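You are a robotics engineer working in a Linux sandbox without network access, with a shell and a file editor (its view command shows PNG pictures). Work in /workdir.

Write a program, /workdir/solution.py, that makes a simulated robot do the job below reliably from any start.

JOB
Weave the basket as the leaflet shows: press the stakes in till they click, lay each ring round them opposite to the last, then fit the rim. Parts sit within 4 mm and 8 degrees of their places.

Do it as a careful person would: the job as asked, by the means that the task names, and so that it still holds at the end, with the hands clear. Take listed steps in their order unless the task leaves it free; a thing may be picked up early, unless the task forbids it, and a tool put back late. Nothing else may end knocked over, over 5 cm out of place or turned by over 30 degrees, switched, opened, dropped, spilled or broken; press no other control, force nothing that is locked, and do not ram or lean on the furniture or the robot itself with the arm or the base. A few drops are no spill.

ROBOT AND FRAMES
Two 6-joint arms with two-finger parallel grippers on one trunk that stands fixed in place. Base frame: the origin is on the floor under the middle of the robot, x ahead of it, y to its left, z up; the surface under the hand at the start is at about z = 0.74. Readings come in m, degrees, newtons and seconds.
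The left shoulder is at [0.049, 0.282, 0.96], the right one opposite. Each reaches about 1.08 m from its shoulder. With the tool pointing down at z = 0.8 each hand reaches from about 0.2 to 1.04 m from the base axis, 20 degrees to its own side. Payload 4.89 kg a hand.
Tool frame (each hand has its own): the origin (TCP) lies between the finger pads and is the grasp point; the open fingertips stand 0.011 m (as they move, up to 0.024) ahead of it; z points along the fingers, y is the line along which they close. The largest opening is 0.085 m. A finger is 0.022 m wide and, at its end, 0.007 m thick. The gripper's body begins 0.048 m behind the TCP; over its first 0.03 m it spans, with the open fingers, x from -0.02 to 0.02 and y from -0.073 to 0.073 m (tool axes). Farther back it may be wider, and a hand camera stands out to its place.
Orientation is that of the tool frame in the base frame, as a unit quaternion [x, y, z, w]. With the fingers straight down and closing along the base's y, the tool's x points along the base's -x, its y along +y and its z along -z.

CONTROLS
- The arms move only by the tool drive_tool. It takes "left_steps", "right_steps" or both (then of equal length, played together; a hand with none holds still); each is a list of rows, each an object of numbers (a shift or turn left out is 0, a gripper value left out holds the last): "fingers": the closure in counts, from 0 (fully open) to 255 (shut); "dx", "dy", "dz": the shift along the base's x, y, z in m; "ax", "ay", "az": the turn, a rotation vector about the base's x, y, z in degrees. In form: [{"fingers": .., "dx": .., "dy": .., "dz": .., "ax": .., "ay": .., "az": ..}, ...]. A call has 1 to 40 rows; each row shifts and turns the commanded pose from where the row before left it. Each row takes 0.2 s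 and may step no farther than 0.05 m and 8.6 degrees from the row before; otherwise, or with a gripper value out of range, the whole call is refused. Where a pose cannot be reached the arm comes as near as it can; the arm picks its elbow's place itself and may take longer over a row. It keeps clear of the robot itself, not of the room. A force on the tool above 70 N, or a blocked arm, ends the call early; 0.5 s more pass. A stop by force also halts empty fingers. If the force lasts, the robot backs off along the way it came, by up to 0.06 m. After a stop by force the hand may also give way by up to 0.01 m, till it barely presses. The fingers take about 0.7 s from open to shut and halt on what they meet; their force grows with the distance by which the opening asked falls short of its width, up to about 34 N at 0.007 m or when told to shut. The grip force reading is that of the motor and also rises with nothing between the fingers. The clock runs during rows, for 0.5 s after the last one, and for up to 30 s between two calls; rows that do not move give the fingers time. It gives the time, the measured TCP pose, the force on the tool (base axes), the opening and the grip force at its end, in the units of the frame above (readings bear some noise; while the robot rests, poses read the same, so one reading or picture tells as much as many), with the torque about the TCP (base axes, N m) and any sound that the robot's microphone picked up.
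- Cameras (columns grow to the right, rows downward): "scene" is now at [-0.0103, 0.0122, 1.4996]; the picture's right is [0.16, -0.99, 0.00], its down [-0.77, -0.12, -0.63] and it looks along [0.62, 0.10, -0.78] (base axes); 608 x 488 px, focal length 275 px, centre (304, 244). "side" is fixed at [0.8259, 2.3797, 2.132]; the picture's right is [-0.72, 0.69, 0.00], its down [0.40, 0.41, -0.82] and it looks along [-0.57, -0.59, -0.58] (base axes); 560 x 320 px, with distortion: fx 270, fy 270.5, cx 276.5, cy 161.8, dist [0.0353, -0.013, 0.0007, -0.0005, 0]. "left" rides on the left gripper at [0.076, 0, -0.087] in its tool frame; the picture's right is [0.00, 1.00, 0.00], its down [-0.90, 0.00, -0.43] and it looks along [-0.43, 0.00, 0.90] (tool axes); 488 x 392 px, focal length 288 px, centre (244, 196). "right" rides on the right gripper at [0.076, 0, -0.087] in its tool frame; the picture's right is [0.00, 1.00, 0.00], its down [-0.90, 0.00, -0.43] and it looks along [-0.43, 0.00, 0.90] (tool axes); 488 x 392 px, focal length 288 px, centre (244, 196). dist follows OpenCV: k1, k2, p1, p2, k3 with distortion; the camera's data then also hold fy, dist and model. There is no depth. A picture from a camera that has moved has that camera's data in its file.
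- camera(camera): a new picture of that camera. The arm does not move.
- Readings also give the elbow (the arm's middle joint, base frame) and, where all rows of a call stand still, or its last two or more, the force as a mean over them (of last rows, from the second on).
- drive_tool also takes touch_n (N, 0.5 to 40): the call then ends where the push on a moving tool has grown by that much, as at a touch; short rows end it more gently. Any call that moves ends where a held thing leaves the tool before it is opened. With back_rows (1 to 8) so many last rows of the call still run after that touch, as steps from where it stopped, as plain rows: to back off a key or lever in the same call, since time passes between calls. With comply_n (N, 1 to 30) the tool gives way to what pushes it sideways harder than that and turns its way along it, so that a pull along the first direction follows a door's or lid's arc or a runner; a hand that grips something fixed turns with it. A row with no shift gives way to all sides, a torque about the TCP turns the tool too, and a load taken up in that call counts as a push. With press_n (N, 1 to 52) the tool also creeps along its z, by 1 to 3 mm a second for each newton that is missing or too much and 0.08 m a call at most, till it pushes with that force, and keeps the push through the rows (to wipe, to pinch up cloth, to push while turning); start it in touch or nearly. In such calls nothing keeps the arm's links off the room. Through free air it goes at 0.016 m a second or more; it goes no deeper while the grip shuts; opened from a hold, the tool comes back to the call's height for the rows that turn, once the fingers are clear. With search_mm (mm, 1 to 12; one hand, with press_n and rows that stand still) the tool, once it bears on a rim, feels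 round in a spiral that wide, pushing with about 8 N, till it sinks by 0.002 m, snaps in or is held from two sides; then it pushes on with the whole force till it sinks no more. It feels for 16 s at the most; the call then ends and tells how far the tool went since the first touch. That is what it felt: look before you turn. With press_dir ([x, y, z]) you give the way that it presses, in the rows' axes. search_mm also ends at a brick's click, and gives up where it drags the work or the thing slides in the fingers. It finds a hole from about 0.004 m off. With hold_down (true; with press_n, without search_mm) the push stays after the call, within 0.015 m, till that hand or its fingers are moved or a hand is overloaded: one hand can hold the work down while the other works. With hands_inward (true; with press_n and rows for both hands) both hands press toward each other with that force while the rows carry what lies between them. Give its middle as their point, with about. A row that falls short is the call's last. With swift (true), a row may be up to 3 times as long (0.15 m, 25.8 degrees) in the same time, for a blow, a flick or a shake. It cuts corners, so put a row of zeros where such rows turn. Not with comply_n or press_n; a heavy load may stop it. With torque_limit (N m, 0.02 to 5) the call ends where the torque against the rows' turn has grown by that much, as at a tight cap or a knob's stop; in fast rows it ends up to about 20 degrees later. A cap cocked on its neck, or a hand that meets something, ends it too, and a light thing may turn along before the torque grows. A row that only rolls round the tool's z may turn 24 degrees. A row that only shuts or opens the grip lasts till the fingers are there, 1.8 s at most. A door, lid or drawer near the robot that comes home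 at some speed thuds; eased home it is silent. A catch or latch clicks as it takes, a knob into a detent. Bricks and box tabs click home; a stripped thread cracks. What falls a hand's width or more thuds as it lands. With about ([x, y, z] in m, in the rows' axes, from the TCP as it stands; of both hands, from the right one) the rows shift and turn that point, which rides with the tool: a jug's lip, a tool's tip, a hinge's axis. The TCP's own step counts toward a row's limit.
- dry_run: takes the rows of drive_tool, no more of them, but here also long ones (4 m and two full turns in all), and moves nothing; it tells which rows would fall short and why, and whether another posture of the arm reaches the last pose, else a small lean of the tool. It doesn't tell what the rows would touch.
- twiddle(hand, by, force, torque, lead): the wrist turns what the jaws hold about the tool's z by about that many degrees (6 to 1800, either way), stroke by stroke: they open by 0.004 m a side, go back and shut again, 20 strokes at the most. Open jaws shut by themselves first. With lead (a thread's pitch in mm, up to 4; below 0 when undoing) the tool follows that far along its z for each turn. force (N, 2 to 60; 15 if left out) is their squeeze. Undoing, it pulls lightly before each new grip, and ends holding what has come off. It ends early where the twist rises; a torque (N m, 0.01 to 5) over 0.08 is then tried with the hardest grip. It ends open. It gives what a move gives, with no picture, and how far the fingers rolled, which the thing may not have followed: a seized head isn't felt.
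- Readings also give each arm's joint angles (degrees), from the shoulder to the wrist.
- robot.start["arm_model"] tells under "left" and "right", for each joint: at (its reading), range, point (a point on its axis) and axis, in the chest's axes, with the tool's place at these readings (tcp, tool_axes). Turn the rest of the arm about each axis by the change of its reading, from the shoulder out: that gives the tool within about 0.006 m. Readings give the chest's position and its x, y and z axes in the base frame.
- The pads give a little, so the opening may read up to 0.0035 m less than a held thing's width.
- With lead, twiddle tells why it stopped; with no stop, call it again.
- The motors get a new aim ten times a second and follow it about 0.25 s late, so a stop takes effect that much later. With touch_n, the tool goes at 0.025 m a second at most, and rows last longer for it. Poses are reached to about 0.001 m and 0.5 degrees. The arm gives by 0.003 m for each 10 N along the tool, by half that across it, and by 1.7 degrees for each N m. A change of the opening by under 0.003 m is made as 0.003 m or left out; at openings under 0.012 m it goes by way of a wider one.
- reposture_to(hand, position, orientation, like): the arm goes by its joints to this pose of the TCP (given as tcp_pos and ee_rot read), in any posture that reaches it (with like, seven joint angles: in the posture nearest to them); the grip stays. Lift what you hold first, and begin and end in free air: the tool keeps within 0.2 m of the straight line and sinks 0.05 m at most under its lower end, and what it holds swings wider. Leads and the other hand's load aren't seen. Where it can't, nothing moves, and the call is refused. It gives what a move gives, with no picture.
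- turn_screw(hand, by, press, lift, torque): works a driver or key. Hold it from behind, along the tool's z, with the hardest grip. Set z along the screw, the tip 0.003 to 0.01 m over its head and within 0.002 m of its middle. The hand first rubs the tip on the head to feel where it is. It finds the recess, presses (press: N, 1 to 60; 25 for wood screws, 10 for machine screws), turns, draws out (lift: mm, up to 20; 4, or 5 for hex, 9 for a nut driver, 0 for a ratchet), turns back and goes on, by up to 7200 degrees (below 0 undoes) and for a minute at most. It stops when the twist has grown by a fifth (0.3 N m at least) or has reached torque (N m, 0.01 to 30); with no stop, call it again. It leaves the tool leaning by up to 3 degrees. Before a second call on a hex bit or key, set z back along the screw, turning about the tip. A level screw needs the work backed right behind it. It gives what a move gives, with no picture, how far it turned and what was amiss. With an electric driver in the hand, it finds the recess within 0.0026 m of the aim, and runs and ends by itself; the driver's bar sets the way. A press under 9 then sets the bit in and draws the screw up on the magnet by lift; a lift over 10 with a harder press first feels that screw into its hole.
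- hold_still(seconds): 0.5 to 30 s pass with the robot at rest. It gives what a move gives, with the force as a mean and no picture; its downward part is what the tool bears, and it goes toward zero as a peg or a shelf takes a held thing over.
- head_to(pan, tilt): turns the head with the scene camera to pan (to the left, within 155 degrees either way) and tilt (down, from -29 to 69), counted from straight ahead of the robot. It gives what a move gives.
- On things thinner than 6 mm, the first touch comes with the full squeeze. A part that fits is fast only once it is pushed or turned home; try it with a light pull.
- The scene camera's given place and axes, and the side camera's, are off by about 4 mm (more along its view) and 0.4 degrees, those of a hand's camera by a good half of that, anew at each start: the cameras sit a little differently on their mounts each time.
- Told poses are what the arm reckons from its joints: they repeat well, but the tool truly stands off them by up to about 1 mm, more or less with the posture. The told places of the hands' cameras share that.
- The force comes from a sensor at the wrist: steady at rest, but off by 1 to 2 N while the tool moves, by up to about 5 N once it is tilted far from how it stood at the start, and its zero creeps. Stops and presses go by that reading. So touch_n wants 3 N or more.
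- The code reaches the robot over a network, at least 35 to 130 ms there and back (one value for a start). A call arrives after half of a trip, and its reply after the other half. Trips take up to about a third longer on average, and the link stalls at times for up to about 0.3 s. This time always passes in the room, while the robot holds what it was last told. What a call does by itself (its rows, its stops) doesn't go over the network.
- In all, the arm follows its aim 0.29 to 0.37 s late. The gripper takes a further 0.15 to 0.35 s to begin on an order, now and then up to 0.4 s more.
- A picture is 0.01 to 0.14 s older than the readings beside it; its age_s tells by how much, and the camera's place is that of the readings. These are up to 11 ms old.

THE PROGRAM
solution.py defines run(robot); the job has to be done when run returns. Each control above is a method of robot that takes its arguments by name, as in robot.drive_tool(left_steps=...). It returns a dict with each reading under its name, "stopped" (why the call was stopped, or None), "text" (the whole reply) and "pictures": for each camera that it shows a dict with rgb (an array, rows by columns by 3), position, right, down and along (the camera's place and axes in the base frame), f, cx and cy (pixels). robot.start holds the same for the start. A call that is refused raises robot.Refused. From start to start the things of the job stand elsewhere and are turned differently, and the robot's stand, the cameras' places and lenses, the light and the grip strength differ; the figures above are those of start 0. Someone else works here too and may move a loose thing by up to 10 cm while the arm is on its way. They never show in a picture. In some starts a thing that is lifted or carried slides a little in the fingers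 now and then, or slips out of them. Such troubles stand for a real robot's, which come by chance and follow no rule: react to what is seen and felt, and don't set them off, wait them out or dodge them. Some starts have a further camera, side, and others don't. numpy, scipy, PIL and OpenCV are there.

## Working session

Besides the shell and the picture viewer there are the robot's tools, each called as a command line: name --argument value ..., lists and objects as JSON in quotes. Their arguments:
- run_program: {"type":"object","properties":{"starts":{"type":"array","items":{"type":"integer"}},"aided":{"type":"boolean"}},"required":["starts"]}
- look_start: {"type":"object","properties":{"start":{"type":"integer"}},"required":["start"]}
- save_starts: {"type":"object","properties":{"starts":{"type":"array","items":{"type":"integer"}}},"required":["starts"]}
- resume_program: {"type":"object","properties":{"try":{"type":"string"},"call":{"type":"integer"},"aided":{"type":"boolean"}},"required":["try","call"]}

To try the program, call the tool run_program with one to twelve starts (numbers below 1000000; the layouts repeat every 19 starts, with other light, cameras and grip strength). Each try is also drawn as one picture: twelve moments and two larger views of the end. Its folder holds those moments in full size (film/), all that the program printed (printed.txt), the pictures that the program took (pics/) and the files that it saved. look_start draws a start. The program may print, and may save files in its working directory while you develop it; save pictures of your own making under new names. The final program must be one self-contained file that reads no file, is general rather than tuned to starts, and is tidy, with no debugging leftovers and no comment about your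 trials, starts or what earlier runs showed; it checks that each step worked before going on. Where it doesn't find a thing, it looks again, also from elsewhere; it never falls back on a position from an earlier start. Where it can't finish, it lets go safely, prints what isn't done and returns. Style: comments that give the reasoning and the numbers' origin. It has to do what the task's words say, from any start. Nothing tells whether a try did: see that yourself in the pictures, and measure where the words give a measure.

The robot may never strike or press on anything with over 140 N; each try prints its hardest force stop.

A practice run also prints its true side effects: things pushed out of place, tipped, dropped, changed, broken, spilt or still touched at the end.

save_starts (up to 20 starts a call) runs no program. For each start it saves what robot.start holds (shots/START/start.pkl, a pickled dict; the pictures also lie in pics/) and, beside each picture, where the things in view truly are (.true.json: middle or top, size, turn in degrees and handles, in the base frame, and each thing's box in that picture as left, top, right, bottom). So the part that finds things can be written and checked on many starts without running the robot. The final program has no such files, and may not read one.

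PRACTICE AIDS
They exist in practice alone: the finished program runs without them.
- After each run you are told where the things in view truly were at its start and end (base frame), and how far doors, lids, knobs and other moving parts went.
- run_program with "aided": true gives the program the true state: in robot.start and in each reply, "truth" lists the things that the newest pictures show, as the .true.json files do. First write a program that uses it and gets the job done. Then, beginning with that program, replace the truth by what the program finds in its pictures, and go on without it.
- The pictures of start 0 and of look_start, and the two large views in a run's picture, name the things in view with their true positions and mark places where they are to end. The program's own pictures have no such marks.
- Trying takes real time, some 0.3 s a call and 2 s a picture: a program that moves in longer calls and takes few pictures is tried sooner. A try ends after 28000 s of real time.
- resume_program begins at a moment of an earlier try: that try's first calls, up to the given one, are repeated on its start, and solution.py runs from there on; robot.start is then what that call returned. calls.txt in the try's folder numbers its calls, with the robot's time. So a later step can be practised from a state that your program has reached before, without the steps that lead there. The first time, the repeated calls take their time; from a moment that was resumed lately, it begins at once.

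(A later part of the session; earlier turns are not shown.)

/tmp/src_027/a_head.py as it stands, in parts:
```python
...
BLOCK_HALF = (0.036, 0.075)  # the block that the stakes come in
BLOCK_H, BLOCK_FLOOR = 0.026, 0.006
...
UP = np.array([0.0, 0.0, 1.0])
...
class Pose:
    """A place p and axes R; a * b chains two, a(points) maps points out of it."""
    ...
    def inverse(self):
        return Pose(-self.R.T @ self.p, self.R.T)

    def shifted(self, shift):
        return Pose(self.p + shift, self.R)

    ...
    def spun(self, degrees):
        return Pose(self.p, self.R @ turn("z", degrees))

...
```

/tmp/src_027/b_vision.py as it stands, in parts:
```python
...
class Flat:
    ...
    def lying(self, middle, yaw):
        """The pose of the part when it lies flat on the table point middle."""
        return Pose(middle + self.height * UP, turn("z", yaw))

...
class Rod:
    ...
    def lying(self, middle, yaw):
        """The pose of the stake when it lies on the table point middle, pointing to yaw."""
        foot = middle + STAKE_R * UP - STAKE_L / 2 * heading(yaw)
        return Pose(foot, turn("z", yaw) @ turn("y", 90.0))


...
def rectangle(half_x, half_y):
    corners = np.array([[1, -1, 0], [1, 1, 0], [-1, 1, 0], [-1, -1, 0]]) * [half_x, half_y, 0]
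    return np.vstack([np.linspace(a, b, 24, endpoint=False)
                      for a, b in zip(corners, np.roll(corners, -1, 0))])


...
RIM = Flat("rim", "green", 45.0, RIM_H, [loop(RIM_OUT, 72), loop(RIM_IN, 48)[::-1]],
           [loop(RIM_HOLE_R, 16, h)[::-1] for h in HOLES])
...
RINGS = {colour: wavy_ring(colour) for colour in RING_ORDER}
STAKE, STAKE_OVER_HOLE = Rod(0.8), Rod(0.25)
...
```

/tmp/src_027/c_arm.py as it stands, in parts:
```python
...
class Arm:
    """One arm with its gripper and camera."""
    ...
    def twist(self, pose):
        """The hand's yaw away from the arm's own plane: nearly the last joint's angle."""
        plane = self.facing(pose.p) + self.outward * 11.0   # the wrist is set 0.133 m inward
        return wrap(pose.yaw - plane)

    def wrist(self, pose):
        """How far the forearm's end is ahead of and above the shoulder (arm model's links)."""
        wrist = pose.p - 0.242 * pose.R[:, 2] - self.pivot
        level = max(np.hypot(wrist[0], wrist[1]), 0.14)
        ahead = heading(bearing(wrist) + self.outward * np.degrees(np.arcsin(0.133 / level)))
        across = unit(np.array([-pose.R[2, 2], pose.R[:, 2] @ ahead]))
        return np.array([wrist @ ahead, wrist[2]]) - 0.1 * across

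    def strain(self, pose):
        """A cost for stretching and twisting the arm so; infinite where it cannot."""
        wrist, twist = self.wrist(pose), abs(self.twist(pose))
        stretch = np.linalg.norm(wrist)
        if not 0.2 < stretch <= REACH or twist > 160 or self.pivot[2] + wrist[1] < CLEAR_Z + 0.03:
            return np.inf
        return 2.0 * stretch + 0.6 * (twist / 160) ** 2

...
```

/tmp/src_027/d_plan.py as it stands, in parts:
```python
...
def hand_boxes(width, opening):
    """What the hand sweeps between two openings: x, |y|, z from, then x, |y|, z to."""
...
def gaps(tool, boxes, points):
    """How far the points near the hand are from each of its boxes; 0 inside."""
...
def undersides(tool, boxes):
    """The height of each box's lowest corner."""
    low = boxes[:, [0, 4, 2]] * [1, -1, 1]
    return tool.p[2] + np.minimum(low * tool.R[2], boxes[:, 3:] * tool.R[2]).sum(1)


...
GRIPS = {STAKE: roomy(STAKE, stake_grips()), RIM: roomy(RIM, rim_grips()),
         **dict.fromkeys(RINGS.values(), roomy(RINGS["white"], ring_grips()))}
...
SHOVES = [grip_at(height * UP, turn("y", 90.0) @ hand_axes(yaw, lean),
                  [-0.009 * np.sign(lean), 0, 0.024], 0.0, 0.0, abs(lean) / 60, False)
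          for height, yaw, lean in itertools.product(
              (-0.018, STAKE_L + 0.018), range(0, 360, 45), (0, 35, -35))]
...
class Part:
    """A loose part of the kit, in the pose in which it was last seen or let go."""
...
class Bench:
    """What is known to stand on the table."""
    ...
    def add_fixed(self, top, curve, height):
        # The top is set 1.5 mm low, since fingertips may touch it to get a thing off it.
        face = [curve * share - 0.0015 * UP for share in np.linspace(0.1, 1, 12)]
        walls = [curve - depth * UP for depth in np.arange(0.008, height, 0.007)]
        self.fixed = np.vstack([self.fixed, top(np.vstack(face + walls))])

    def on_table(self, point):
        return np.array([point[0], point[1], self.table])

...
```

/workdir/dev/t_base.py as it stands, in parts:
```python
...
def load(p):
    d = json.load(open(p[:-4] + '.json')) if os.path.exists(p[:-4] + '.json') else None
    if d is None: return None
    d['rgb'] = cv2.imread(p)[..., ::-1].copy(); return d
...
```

View /workdir/runs/028_start45/film.png

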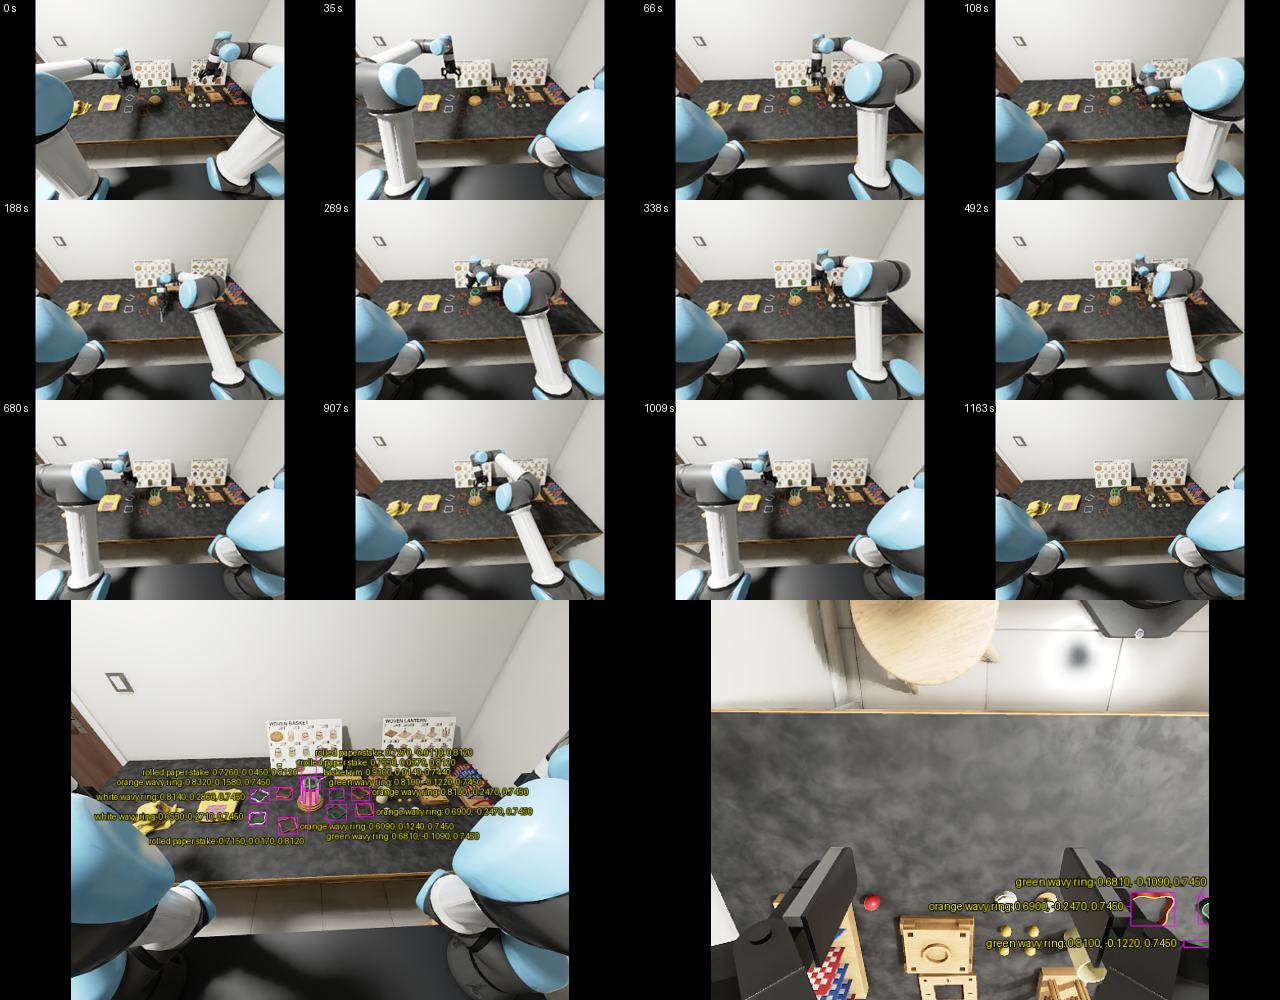

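```bash
cd /workdir && cat src/[a-e]_*.py > /tmp/sol.py && cat > /tmp/t1.py <<'E'
import pickle, glob
exec(open('/tmp/sol.py').read())
np.set_printoptions(precision=4, suppress=True, linewidth=200)
L=pickle.load(open('runs/028_start45/data.pkl','rb'))
b=[x for x in L if x['tag']=='bench'][0]
class R: pass
R.start=pickle.load(open(sorted(glob.glob('shots/*/start.pkl'))[0],'rb'))
arms=[Arm(R,'right'),Arm(R,'left')]
bench=Bench(Pose(*b['base'])); block=Pose(*b['block']); bench.add_fixed(block, rectangle(*BLOCK_HALF), BLOCK_H); bench.clutter=b['clutter'].astype(float)
for a in arms: a.base=bench.base; print(a.pivot)
last=[x for x in L if x['tag']=='look'][-1]
S={s.name:s for s in [STAKE,RIM,*RINGS.values()]}
bench.parts=[Part(S[n],Pose(p,Rr),a) for n,p,Rr,a in last['parts']]
part=[p for p in bench.parts if p.astray][0]
print(part.pose.p, part.pose.R[:,2], part.middle, bench.table)
bodies=bench.bodies(part)
C=Counter()
for g in GRIPS[STAKE]:
    boxes=hand_boxes(g.width,g.opening)
    for a in np.arange(0,360,STAKE.period):
        tool=part.pose.spun(a)*g.held.inverse()
        if not(tool.R[2, 2] < -0.47 and abs(tool.R[2, 1]) < 0.43): continue
        s=max(arms[0].strain(tool),arms[0].strain(tool.shifted(.04*UP)))
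        low=undersides(tool,boxes)-bench.table
        room=gaps(tool,boxes,bodies).min(1,initial=.02)
        C[(np.isfinite(s), low[:2].min()>-.0005, low[2:].min()>.008, room.min()>0)]+=1
        if low[:2].min()>-.0012 and room.min()>0 and abs(tool.R[2,1])<.1: print(g.pinch.p, round(180-g.held.tilt), tool.p, round(tool.yaw), round(tool.tilt), arms[0].wrist(tool), round(arms[0].twist(tool)), s, round(low[:2].min(),4))
for k,v in C.items(): print(k,v)
E
python /tmp/t1.py 2>&1 | cut -c1-170 | tail -70; sed -n 1,140p src/b_vision.py
```

```text
[0.    0.    0.014] 150 [ 0.7714 -0.0404  0.794 ] -60 162 [0.689  0.0684] -77 1.5328609747452078 0.0269
[0.    0.    0.014] 150 [ 0.774  -0.0379  0.794 ] -30 162 [0.7547 0.0899] -47 1.5844530380920658 0.0269
[0.     0.     0.0215] 150 [ 0.7694 -0.0358  0.8334] -45 163 [0.7211 0.1204] -62 1.568679296912094 0.0672
[0.     0.     0.0215] 150 [ 0.7711 -0.0375  0.8227] -45 163 [0.722  0.1097] -62 1.5654735447608057 0.0565
[0.     0.     0.0215] 150 [ 0.7689 -0.0392  0.8226] -60 162 [0.687  0.0969] -77 1.5396490058269592 0.0555
[0.     0.     0.0215] 150 [ 0.7728 -0.0353  0.8226] -30 162 [0.7547 0.1184] -48 1.5955337326818066 0.0555
[0.     0.     0.0215] 150 [ 0.7728 -0.0392  0.8119] -45 163 [0.7229 0.099 ] -62 1.5625880976000852 0.0457
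[0.     0.     0.0215] 150 [ 0.7705 -0.0409  0.8118] -60 162 [0.688  0.0863] -77 1.5368645116623776 0.0448
[0.     0.     0.0215] 150 [ 0.7745 -0.037   0.8118] -30 162 [0.7555 0.1077] -48 1.5926062717482432 0.0448
[0.     0.     0.0215] 150 [ 0.7745 -0.0409  0.8012] -45 163 [0.7238 0.0883] -62 1.5600245510508575 0.035
[0.     0.     0.0215] 150 [ 0.7722 -0.0426  0.8011] -60 162 [0.6889 0.0756] -77 1.5344184485004613 0.034
[0.     0.     0.0215] 150 [ 0.7762 -0.0387  0.8011] -30 162 [0.7564 0.097 ] -47 1.5899872237103412 0.034
[0.     0.     0.0215] 150 [ 0.7761 -0.0426  0.7905] -45 163 [0.7247 0.0777] -62 1.5577843013780723 0.0243
[0.     0.     0.0215] 150 [ 0.7739 -0.0443  0.7904] -60 162 [0.6898 0.065 ] -76 1.5323121922819818 0.0233
[-0.0088  0.      0.0223] 150 [ 0.7636 -0.0301  0.8368] -45 163 [0.7181 0.1235] -63 1.5658316681552702 0.0706
[-0.0088  0.      0.0223] 150 [ 0.7653 -0.0318  0.8261] -45 163 [0.7189 0.1129] -63 1.5624710832241568 0.0599
[-0.0088  0.      0.0223] 150 [ 0.767  -0.0335  0.8153] -45 163 [0.7198 0.1022] -63 1.559431201162519 0.0491
[-0.0088  0.      0.0223] 150 [ 0.7687 -0.0351  0.8046] -45 163 [0.7207 0.0915] -62 1.5567137215125069 0.0384
[-0.0088  0.      0.0223] 150 [ 0.7704 -0.0368  0.7939] -45 163 [0.7216 0.0809] -62 1.5543201444408952 0.0277
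[0.0088 0.     0.0223] 150 [ 0.7755 -0.0419  0.8315] -45 163 [0.7243 0.1187] -62 1.5726449556765734 0.0653
[0.0088 0.     0.0223] 150 [ 0.7716 -0.0449  0.8314] -60 162 [0.6874 0.106 ] -76 1.542410009675687 0.0643
[0.0088 0.     0.0223] 150 [ 0.7785 -0.0381  0.8314] -30 162 [0.7588 0.1273] -47 1.6065201797243849 0.0643
[0.0088 0.     0.0223] 150 [ 0.7772 -0.0436  0.8208] -45 163 [0.7252 0.1081] -62 1.5695541464776772 0.0546
[0.0088 0.     0.0223] 150 [ 0.7733 -0.0466  0.8207] -60 162 [0.6884 0.0953] -76 1.5393978916339714 0.0536
[0.0088 0.     0.0223] 150 [ 0.7802 -0.0398  0.8207] -30 162 [0.7597 0.1166] -47 1.603405572450526 0.0536
[0.0088 0.     0.0223] 150 [ 0.7789 -0.0453  0.8101] -45 163 [0.7262 0.0974] -62 1.5667828388184506 0.0439
[0.0088 0.     0.0223] 150 [ 0.775  -0.0483  0.8099] -60 162 [0.6893 0.0847] -76 1.536722547224931 0.0428
[0.0088 0.     0.0223] 150 [ 0.7819 -0.0415  0.8099] -30 162 [0.7605 0.1059] -47 1.6005964883035229 0.0428
[0.0088 0.     0.0223] 150 [ 0.7806 -0.047   0.7993] -45 163 [0.7271 0.0867] -61 1.5643325486099329 0.0331
[0.0088 0.     0.0223] 150 [ 0.7767 -0.05    0.7992] -60 162 [0.6902 0.074 ] -76 1.534385509945404 0.0321
[0.0088 0.     0.0223] 150 [ 0.7836 -0.0431  0.7992] -30 162 [0.7614 0.0952] -47 1.5980943968261767 0.0321
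[0.0088 0.     0.0223] 150 [ 0.7823 -0.0487  0.7886] -45 163 [0.728 0.076] -61 1.562204593446666 0.0224
[0.0088 0.     0.0223] 150 [ 0.7784 -0.0517  0.7884] -60 162 [0.6912 0.0634] -76 1.5323880793503692 0.0214
[0.0088 0.     0.0223] 150 [ 0.7801 -0.0534  0.7777] -60 162 [0.6922 0.0527] -76 1.530731316444098 0.0106
[0.    0.    0.014] 165 [ 0.7653 -0.0317  0.8269] -45 178 [0.6972 0.1109] -63 1.5191455208836833 0.0624
[0.     0.     0.0215] 165 [ 0.7655 -0.0319  0.8344] -45 178 [0.6973 0.1184] -63 1.5225102273243065 0.0699
[0.     0.     0.0215] 165 [ 0.7578 -0.0243  0.832 ] 135 152 [0.6698 0.0715] 116 1.6758998579786755 0.0656
[0.     0.     0.0215] 165 [ 0.7672 -0.0336  0.8236] -45 178 [0.698  0.1076] -63 1.518818850441383 0.0592
[0.     0.     0.0215] 165 [ 0.766  -0.0345  0.8236] -60 176 [0.6803 0.1008] -77 1.5293715006379525 0.0582
[0.     0.     0.0215] 165 [ 0.7722 -0.0387  0.7914] -45 178 [0.7002 0.0754] -62 1.5097461572833912 0.027
[0.     0.     0.0215] 165 [ 0.7711 -0.0396  0.7914] -60 176 [0.6825 0.0686] -77 1.5203372455900468 0.026
[-0.0088  0.      0.0223] 165 [ 0.7593 -0.0257  0.8355] -45 178 [0.6948 0.1195] -63 1.5198412940996449 0.0711
[-0.0088  0.      0.0223] 165 [ 0.7631 -0.0295  0.8367] 135 152 [0.6709 0.0758] 117 1.6822914971327558 0.0704
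[0.0088 0.     0.0223] 165 [ 0.7717 -0.0382  0.8348] -45 178 [0.6999 0.1188] -62 1.526116942826385 0.0703
[0.0088 0.     0.0223] 165 [ 0.7688 -0.0405  0.8347] -60 176 [0.68   0.1119] -77 1.5317840717814082 0.0693
[0.0088 0.     0.0223] 165 [ 0.774  -0.0352  0.8347] -30 176 [0.7187 0.1238] -48 1.527479162927275 0.0693
[0.0088 0.     0.0223] 165 [ 0.7734 -0.0399  0.8241] -45 178 [0.7007 0.1081] -62 1.522483510877877 0.0596
[0.0088 0.     0.0223] 165 [ 0.7705 -0.0421  0.824 ] -60 176 [0.6807 0.1012] -77 1.528134485809359 0.0586
[0.0088 0.     0.0223] 165 [ 0.7757 -0.0369  0.824 ] -30 176 [0.7194 0.1131] -47 1.5238808891044702 0.0586
[0.0088 0.     0.0223] 165 [ 0.7751 -0.0416  0.8133] -45 178 [0.7014 0.0974] -62 1.5191813291777552 0.0489
[0.0088 0.     0.0223] 165 [ 0.7722 -0.0438  0.8132] -60 176 [0.6815 0.0905] -76 1.524826276026108 0.0478
[0.0088 0.     0.0223] 165 [ 0.7774 -0.0386  0.8132] -30 176 [0.7201 0.1023] -47 1.5206052473941392 0.0478
[0.0088 0.     0.0223] 165 [ 0.7768 -0.0432  0.8026] -45 178 [0.7022 0.0866] -62 1.516212365148206 0.0381
[0.0088 0.     0.0223] 165 [ 0.7738 -0.0455  0.8025] -60 176 [0.6822 0.0798] -76 1.5218614496144531 0.0371
[0.0088 0.     0.0223] 165 [ 0.7791 -0.0403  0.8025] -30 176 [0.7208 0.0916] -47 1.5176541605383795 0.0371
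[0.0088 0.     0.0223] 165 [ 0.7785 -0.0449  0.7918] -45 178 [0.7029 0.0759] -62 1.513578369928766 0.0274
[0.0088 0.     0.0223] 165 [ 0.7755 -0.0472  0.7917] -60 176 [0.683 0.069] -76 1.5192417761618986 0.0263
[0.0088 0.     0.0223] 165 [ 0.7808 -0.042   0.7917] -30 176 [0.7216 0.0809] -47 1.515029352137108 0.0263
(np.True_, np.True_, np.True_, np.False_) 1637
(np.False_, np.True_, np.True_, np.False_) 1949
(np.True_, np.True_, np.True_, np.True_) 367
(np.False_, np.True_, np.True_, np.True_) 105
(np.False_, np.False_, np.True_, np.False_) 358
(np.True_, np.False_, np.True_, np.False_) 168
(np.False_, np.False_, np.False_, np.False_) 749
(np.True_, np.False_, np.False_, np.False_) 46
(np.True_, np.False_, np.True_, np.True_) 2
(np.False_, np.False_, np.False_, np.True_) 1
(np.False_, np.True_, np.False_, np.False_) 113
(np.True_, np.True_, np.False_, np.False_) 1
# ---------------------------------------------------------------- pictures

def fingertip(opening):
    """How far the fingertips stand ahead of the TCP: they swing on 57 mm links."""
    return np.sqrt(0.057 ** 2 - (opening / 2 - 0.005) ** 2) - 0.0325


def likeness(rgb, colour):
    """A number that is higher on that colour than on the table and on the other parts."""
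    r, g, b = rgb[..., 0], rgb[..., 1], rgb[..., 2]
    if colour == "green":
        return 2.5 * np.maximum(g - np.maximum(r, b), 0)
    if colour == "orange":
        return np.maximum(1.7 * r - 1.2 * g - 0.3 * b, 0.2 * g)
    if colour == "wood":
        return 1.3 * r - 0.7 * b
    return np.minimum(r, g) - 1.5 * np.abs(r - g)       # white, and the stakes' cream


class View:
    """A picture with its camera's pose; tool and opening tell what the fingers hide."""

    def __init__(self, picture, mount=np.zeros(6), tool=None, opening=MAX_OPEN):
        axes = np.column_stack([picture[k] for k in ("right", "down", "along")])
        self.told = Pose(picture["position"], Rotation.from_matrix(axes).as_matrix())
        self.camera = self.told.nudged(mount)
        self.f = picture["f"]
        self.centre = np.array([picture["cx"], picture["cy"]]) - 0.5
        self.tool, self.opening, self.screen = tool, opening, None
        rgb = cv2.GaussianBlur(np.asarray(picture["rgb"], np.float32), (0, 0), 0.6)
        # Most of any picture is grey table or white wall, which gives the colour cast.
        some = rgb[::4, ::4].reshape(-1, 3) + 1.0
        tint = some / some.mean(1, keepdims=True)
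        grey = (np.ptp(tint, axis=1) < 0.35) & (some.min(1) > 30) & (some.max(1) < 240)
        cast = np.median(tint[grey], 0) if grey.any() else np.ones(3, np.float32)
        self.rgb = np.minimum(rgb / cast, 250 / cast.max())     # what is overexposed stays white

    def project(self, points):
        local = (points - self.camera.p) @ self.camera.R
        return self.centre + self.f * local[..., :2] / np.maximum(local[..., 2:], 1e-3)

    def pixel_size(self, points):
        return np.maximum((points - self.camera.p) @ self.camera.R[:, 2], 1e-3) / self.f

    def sample(self, picture, points):
        """The values that a map of this picture has where the points appear."""
        at = np.clip(self.project(points), -1e4, 1e4).astype(np.float32).reshape(-1, 2)
        grid = np.resize(at, (len(at) // 1024 + 1, 1024, 2))
        found = cv2.remap(picture, grid, None, cv2.INTER_LINEAR, borderMode=cv2.BORDER_REPLICATE)
        depth = picture.shape[2:]
        return found.reshape((-1,) + depth)[:len(at)].reshape(points.shape[:-1] + depth)

    def colours(self, points):
        return self.sample(self.rgb, points)

    def hide_behind(self, points):
        """Count as hidden, from now on, what lies over 1 cm behind these points of known things."""
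        points = points[self.shows(points)]
        nearest = np.ones(self.rgb.shape[:2], np.float32)
        np.minimum.at(nearest, tuple(np.int32(self.project(points).T[::-1] + 0.5)),
                      self.pixel_size(points))
        self.screen = cv2.erode(nearest, np.ones((5, 5))) + 0.01 / self.f

    def shows(self, points):
        """Which points lie in the picture, and not behind known things or the own fingers."""
        at = self.project(points)
        seen = ((at > 3) & (at < np.array(self.rgb.shape[1::-1]) - 4)).all(-1)
        if self.screen is not None:
            seen &= self.pixel_size(points) < self.sample(self.screen, points)
        if self.tool is None:
            return seen
        ray = self.tool.inverse()(points) - CAMERA_AT
        for x in (0.013, 0.0, -0.012):      # front, middle and back of the fingers
            share = (x - CAMERA_AT[0]) / np.minimum(ray[..., 0], -1e-6)
            out = np.abs(share * ray[..., 1]) - self.opening / 2
            back = fingertip(self.opening) - CAMERA_AT[2] - share * ray[..., 2]
            seen &= ~((share < 1) & (back > -0.003) & ((out > -0.001) | (back > 0.06))
                      & (out < 0.016 + 1.2 * np.maximum(back - 0.025, 0)))
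        return seen

    def plan(self, middle, half, cell):
        """A square of the level plane through middle: its points, colours and which show."""
        steps = np.arange(-round(half / cell), round(half / cell) + 1) * cell
        points = np.stack(np.meshgrid(steps, steps, [0.0], indexing="ij"), -1)[:, :, 0] + middle
        return points, self.colours(points), self.shows(points)


# ------------------------------------------------------------------ shapes

def loop(radius, count, middle=(0.0, 0.0, 0.0)):
    """A closed curve with the material on its left; a hole is such a loop reversed."""
    return np.reshape(radius, (-1, 1)) * heading(np.arange(count) * 360.0 / count) + middle


def outward_of(curve):
    return unit(np.cross(np.roll(curve, -1, 0) - np.roll(curve, 1, 0), UP))


class Flat:
    """A part with upright walls.  Its origin is the middle of its top face."""

    darker = 0.25       # how much an edge counts that has more of the part's colour outside

    def __init__(self, name, colour, period, height, walls, holes=()):
        self.name, self.colour, self.period, self.height = name, colour, period, height
        self.curves = list(walls) + list(holes)
        self.top = np.vstack(self.curves)
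        self.out = np.vstack([outward_of(c) for c in self.curves])
        self.walled = np.arange(len(self.top)) < sum(len(w) for w in walls)
        self.face = (self.top - 0.0012 * self.out)[self.walled]
        self.inside = self.face - 0.004 * UP
        self.body = np.vstack([self.top[self.walled] - depth * UP
                               for depth in np.linspace(0, height, 2 + int(height / 0.012))])

    def outline(self, eye):
        """Edge points as seen from eye, their normals across the sight line, their weights.

        Where a wall faces the eye its foot is the silhouette, and its top edge only a
        crease in one colour, which counts for little."""
        facing = ((eye - self.top) * self.out).sum(1) > 0
        foot = facing & self.walled
        points = np.vstack([self.top, self.top[foot] - self.height * UP])
        along = np.cross(UP, np.vstack([self.out, self.out[foot]]))
        weights = np.r_[np.where(foot, 0.0, 1.0), np.full(foot.sum(), 0.6)]
        keep = weights > 0
        return points[keep], unit(np.cross(along, eye - points))[keep], weights[keep]

    def righted(self, pose):
        """The same pose, told with the upper face as the top."""
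        return pose if pose.R[2, 2] >= 0 else pose.nudged([0, 0, -self.height, 180, 0, 0])

    def lying(self, middle, yaw):
        """The pose of the part when it lies flat on the table point middle."""
        return Pose(middle + self.height * UP, turn("z", yaw))

    def template(self, yaw, cell):
        half = int((np.linalg.norm(self.top, axis=1).max() + 0.008) / cell)
        picture = np.zeros((2 * half + 1,) * 2, np.uint8)
        curves = [np.int32(16 * ((c @ turn("z", yaw).T)[:, 1::-1] / cell + half))
                  for c in self.curves]
```

```bash
cd /workdir && python - <<'E' 2>&1 | cut -c1-170 | tail -50
src=open('/tmp/t1.py').read().split('print(part.pose.p')[0]
exec(src)
part.pose=STAKE.lying(bench.on_table([0.968,-0.0806,0]),129.0)
print(part.pose.p, part.pose.R[:,2], part.pose.yaw, part.middle, bench.table, block.p)
bodies=bench.bodies(part)
C=Counter(); rows=[]
for g in GRIPS[STAKE]+SHOVES:
    boxes=hand_boxes(g.width,g.opening)
    for a in np.arange(0,360,STAKE.period):
        tool=part.pose.spun(a)*g.held.inverse()
        if not(tool.R[2, 2] < -0.47 and abs(tool.R[2, 1]) < 0.43): continue
        for arm in arms:
            s=max(arm.strain(tool),arm.strain(tool.shifted(.04*UP)))
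            low=undersides(tool,boxes)-bench.table
            room=gaps(tool,boxes,bodies).min(1,initial=.02)
            C[(bool(np.isfinite(s)), bool(low[:2].min()>-.0005), bool(low[2:].min()>.008), bool(room.min()>0))]+=1
            if low[:2].min()>-.002 and room.min()>0: rows.append((round(np.linalg.norm(arm.wrist(tool)),3), arm.side, g.width, g.pinch.p, round(180-g.held.tilt), tool.p, round(tool.yaw), round(tool.tilt), round(tool.R[2,1],2), arm.wrist(tool), round(arm.twist(tool)), round(s,2), round(low[:2].min(),4)))
for r in sorted(rows,key=lambda r:r[0])[::max(1,len(rows)//150)][:32]: print(*r)
for k,v in C.items(): print(k,v)
E
```

```text
[ 0.0598 -0.42    0.9597]
[0.0598 0.42   0.9597]
[ 1.0029 -0.1237  0.743 ] [-0.6293  0.7771  0.    ] 129.0 [ 0.9693 -0.0822  0.743 ] 0.7395416300804217 [ 0.931  -0.1982  0.7655]
0.744 left 0.007 [0.0088 0.     0.0223] 30 [ 0.9331 -0.0375  0.7618] -51 120 0.0 [ 0.7271 -0.1572] -34 inf 0.0005
0.752 left 0.007 [0.0088 0.     0.0223] 45 [ 0.9365 -0.0417  0.765 ] -51 135 0.0 [ 0.7475 -0.0859] -34 inf 0.0004
0.754 left 0.007 [-0.0088  0.      0.0223] 30 [ 0.9401 -0.0461  0.7618] 129 120 0.0 [ 0.7371 -0.1574] 146 inf 0.0005
0.756 right 0.0 [-0.009  0.     0.024] 90 [ 1.0076 -0.1431  0.7672] -141 140 -0.0 [ 0.7529 -0.0634] -146 inf 0.002
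0.762 left 0.007 [-0.0088  0.      0.0223] 45 [ 0.9434 -0.0503  0.765 ] 129 135 0.0 [ 0.7576 -0.0862] 146 inf 0.0004
0.773 left 0.007 [0.0088 0.     0.0223] 45 [ 0.9504 -0.0588  0.765 ] -51 135 0.0 [ 0.7677 -0.0864] -34 inf 0.0004
0.773 left 0.007 [-0.0088  0.      0.0223] 45 [ 0.9504 -0.0588  0.765 ] 129 135 0.0 [ 0.7677 -0.0864] 146 inf 0.0004
0.783 left 0.007 [-0.0088  0.      0.0223] 30 [ 0.9608 -0.0717  0.7618] 129 120 0.0 [ 0.7673 -0.1579] 147 inf 0.0005
0.786 left 0.007 [0.0088 0.     0.0223] 60 [ 0.9403 -0.0464  0.7668] -51 150 0.0 [ 0.786  -0.0262] -34 inf 0.0005
0.793 left 0.007 [0.0088 0.     0.0223] 45 [ 0.9642 -0.0759  0.765 ] -51 135 0.0 [ 0.7879 -0.0868] -33 inf 0.0004
0.793 left 0.007 [-0.0088  0.      0.0223] 45 [ 0.9642 -0.0759  0.765 ] 129 135 0.0 [ 0.7879 -0.0868] 147 inf 0.0004
0.796 left 0.007 [-0.0088  0.      0.0223] 60 [ 0.9472 -0.0549  0.7668] 129 150 0.0 [ 0.796  -0.0264] 146 inf 0.0005
0.797 right 0.0 [-0.009  0.     0.024] 90 [ 1.0127 -0.139   0.7686] -141 155 -0.0 [ 0.7968 -0.008 ] -146 inf 0.0024
0.803 left 0.007 [-0.0088  0.      0.0223] 30 [ 0.9747 -0.0888  0.7618] 129 120 0.0 [ 0.7875 -0.1583] 147 inf 0.0005
0.807 left 0.007 [0.0088 0.     0.0223] 60 [ 0.9541 -0.0635  0.7668] -51 150 0.0 [ 0.8061 -0.0265] -34 inf 0.0005
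0.813 left 0.007 [0.0088 0.     0.0223] 45 [ 0.978 -0.093  0.765] -51 135 0.0 [ 0.8081 -0.0872] -33 inf 0.0004
0.813 left 0.007 [-0.0088  0.      0.0223] 45 [ 0.978 -0.093  0.765] 129 135 0.0 [ 0.8081 -0.0872] 147 inf 0.0004
0.817 left 0.007 [-0.0088  0.      0.0223] 60 [ 0.9611 -0.072   0.7668] 129 150 0.0 [ 0.8163 -0.0267] 147 inf 0.0005
0.818 right 0.007 [-0.0088  0.      0.0223] 45 [ 0.9365 -0.0417  0.765 ] 129 135 0.0 [ 0.8165 -0.0465] 117 inf 0.0004
0.819 right 0.007 [-0.0088  0.      0.0223] 45 [ 0.9434 -0.0503  0.765 ] 129 135 0.0 [ 0.8179 -0.0476] 117 inf 0.0004
0.821 right 0.007 [-0.0088  0.      0.0223] 45 [ 0.9504 -0.0588  0.765 ] 129 135 0.0 [ 0.8194 -0.0486] 118 inf 0.0004
0.822 right 0.007 [-0.0088  0.      0.0223] 60 [ 0.9403 -0.0464  0.7668] 129 150 0.0 [ 0.8223 -0.0001] 117 inf 0.0005
0.823 right 0.007 [0.0088 0.     0.0223] 45 [ 0.9573 -0.0674  0.765 ] -51 135 0.0 [ 0.821  -0.0496] -61 inf 0.0004
0.823 left 0.007 [-0.0088  0.      0.0223] 30 [ 0.9885 -0.1059  0.7618] 129 120 0.0 [ 0.8077 -0.1585] 148 inf 0.0005
0.823 left 0.007 [-0.0088  0.      0.0223] 45 [ 0.985  -0.1015  0.765 ] 129 135 0.0 [ 0.8183 -0.0874] 147 inf 0.0004
0.824 right 0.007 [0.0088 0.     0.0223] 60 [ 0.9472 -0.0549  0.7668] -51 150 0.0 [ 0.8241 -0.0007] -62 inf 0.0005
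0.824 right 0.007 [-0.0088  0.      0.0223] 30 [ 0.9401 -0.0461  0.7618] 129 120 0.0 [ 0.8169 -0.1099] 117 inf 0.0005
0.824 right 0.007 [-0.0088  0.      0.0223] 60 [ 0.9472 -0.0549  0.7668] 129 150 0.0 [ 0.8241 -0.0007] 118 inf 0.0005
0.825 right 0.0 [-0.     0.     0.024] 90 [ 1.0094 -0.1416  0.7662] -5 165 0.18 [0.825  0.0182] -10 inf -0.0001
0.825 right 0.0 [-0.     0.     0.024] 90 [ 1.0094 -0.1416  0.7662] 83 165 -0.18 [0.825  0.0182] 78 inf -0.0001
0.825 right 0.0 [-0.     0.     0.024] 90 [ 1.0094 -0.1416  0.7662] 175 165 -0.18 [0.825  0.0182] 170 inf -0.0001
0.825 right 0.0 [-0.     0.     0.024] 90 [ 1.0094 -0.1416  0.7662] -97 165 0.18 [0.825  0.0182] -102 inf -0.0001
(False, False, False, True) 362
(False, False, False, False) 1022
(False, True, True, True) 424
(False, True, True, False) 95
(False, False, True, True) 1784
(False, False, True, False) 602
(True, False, True, False) 12
(True, False, True, True) 46
(False, True, False, False) 32
(False, True, False, True) 12
(True, True, True, False) 9
```

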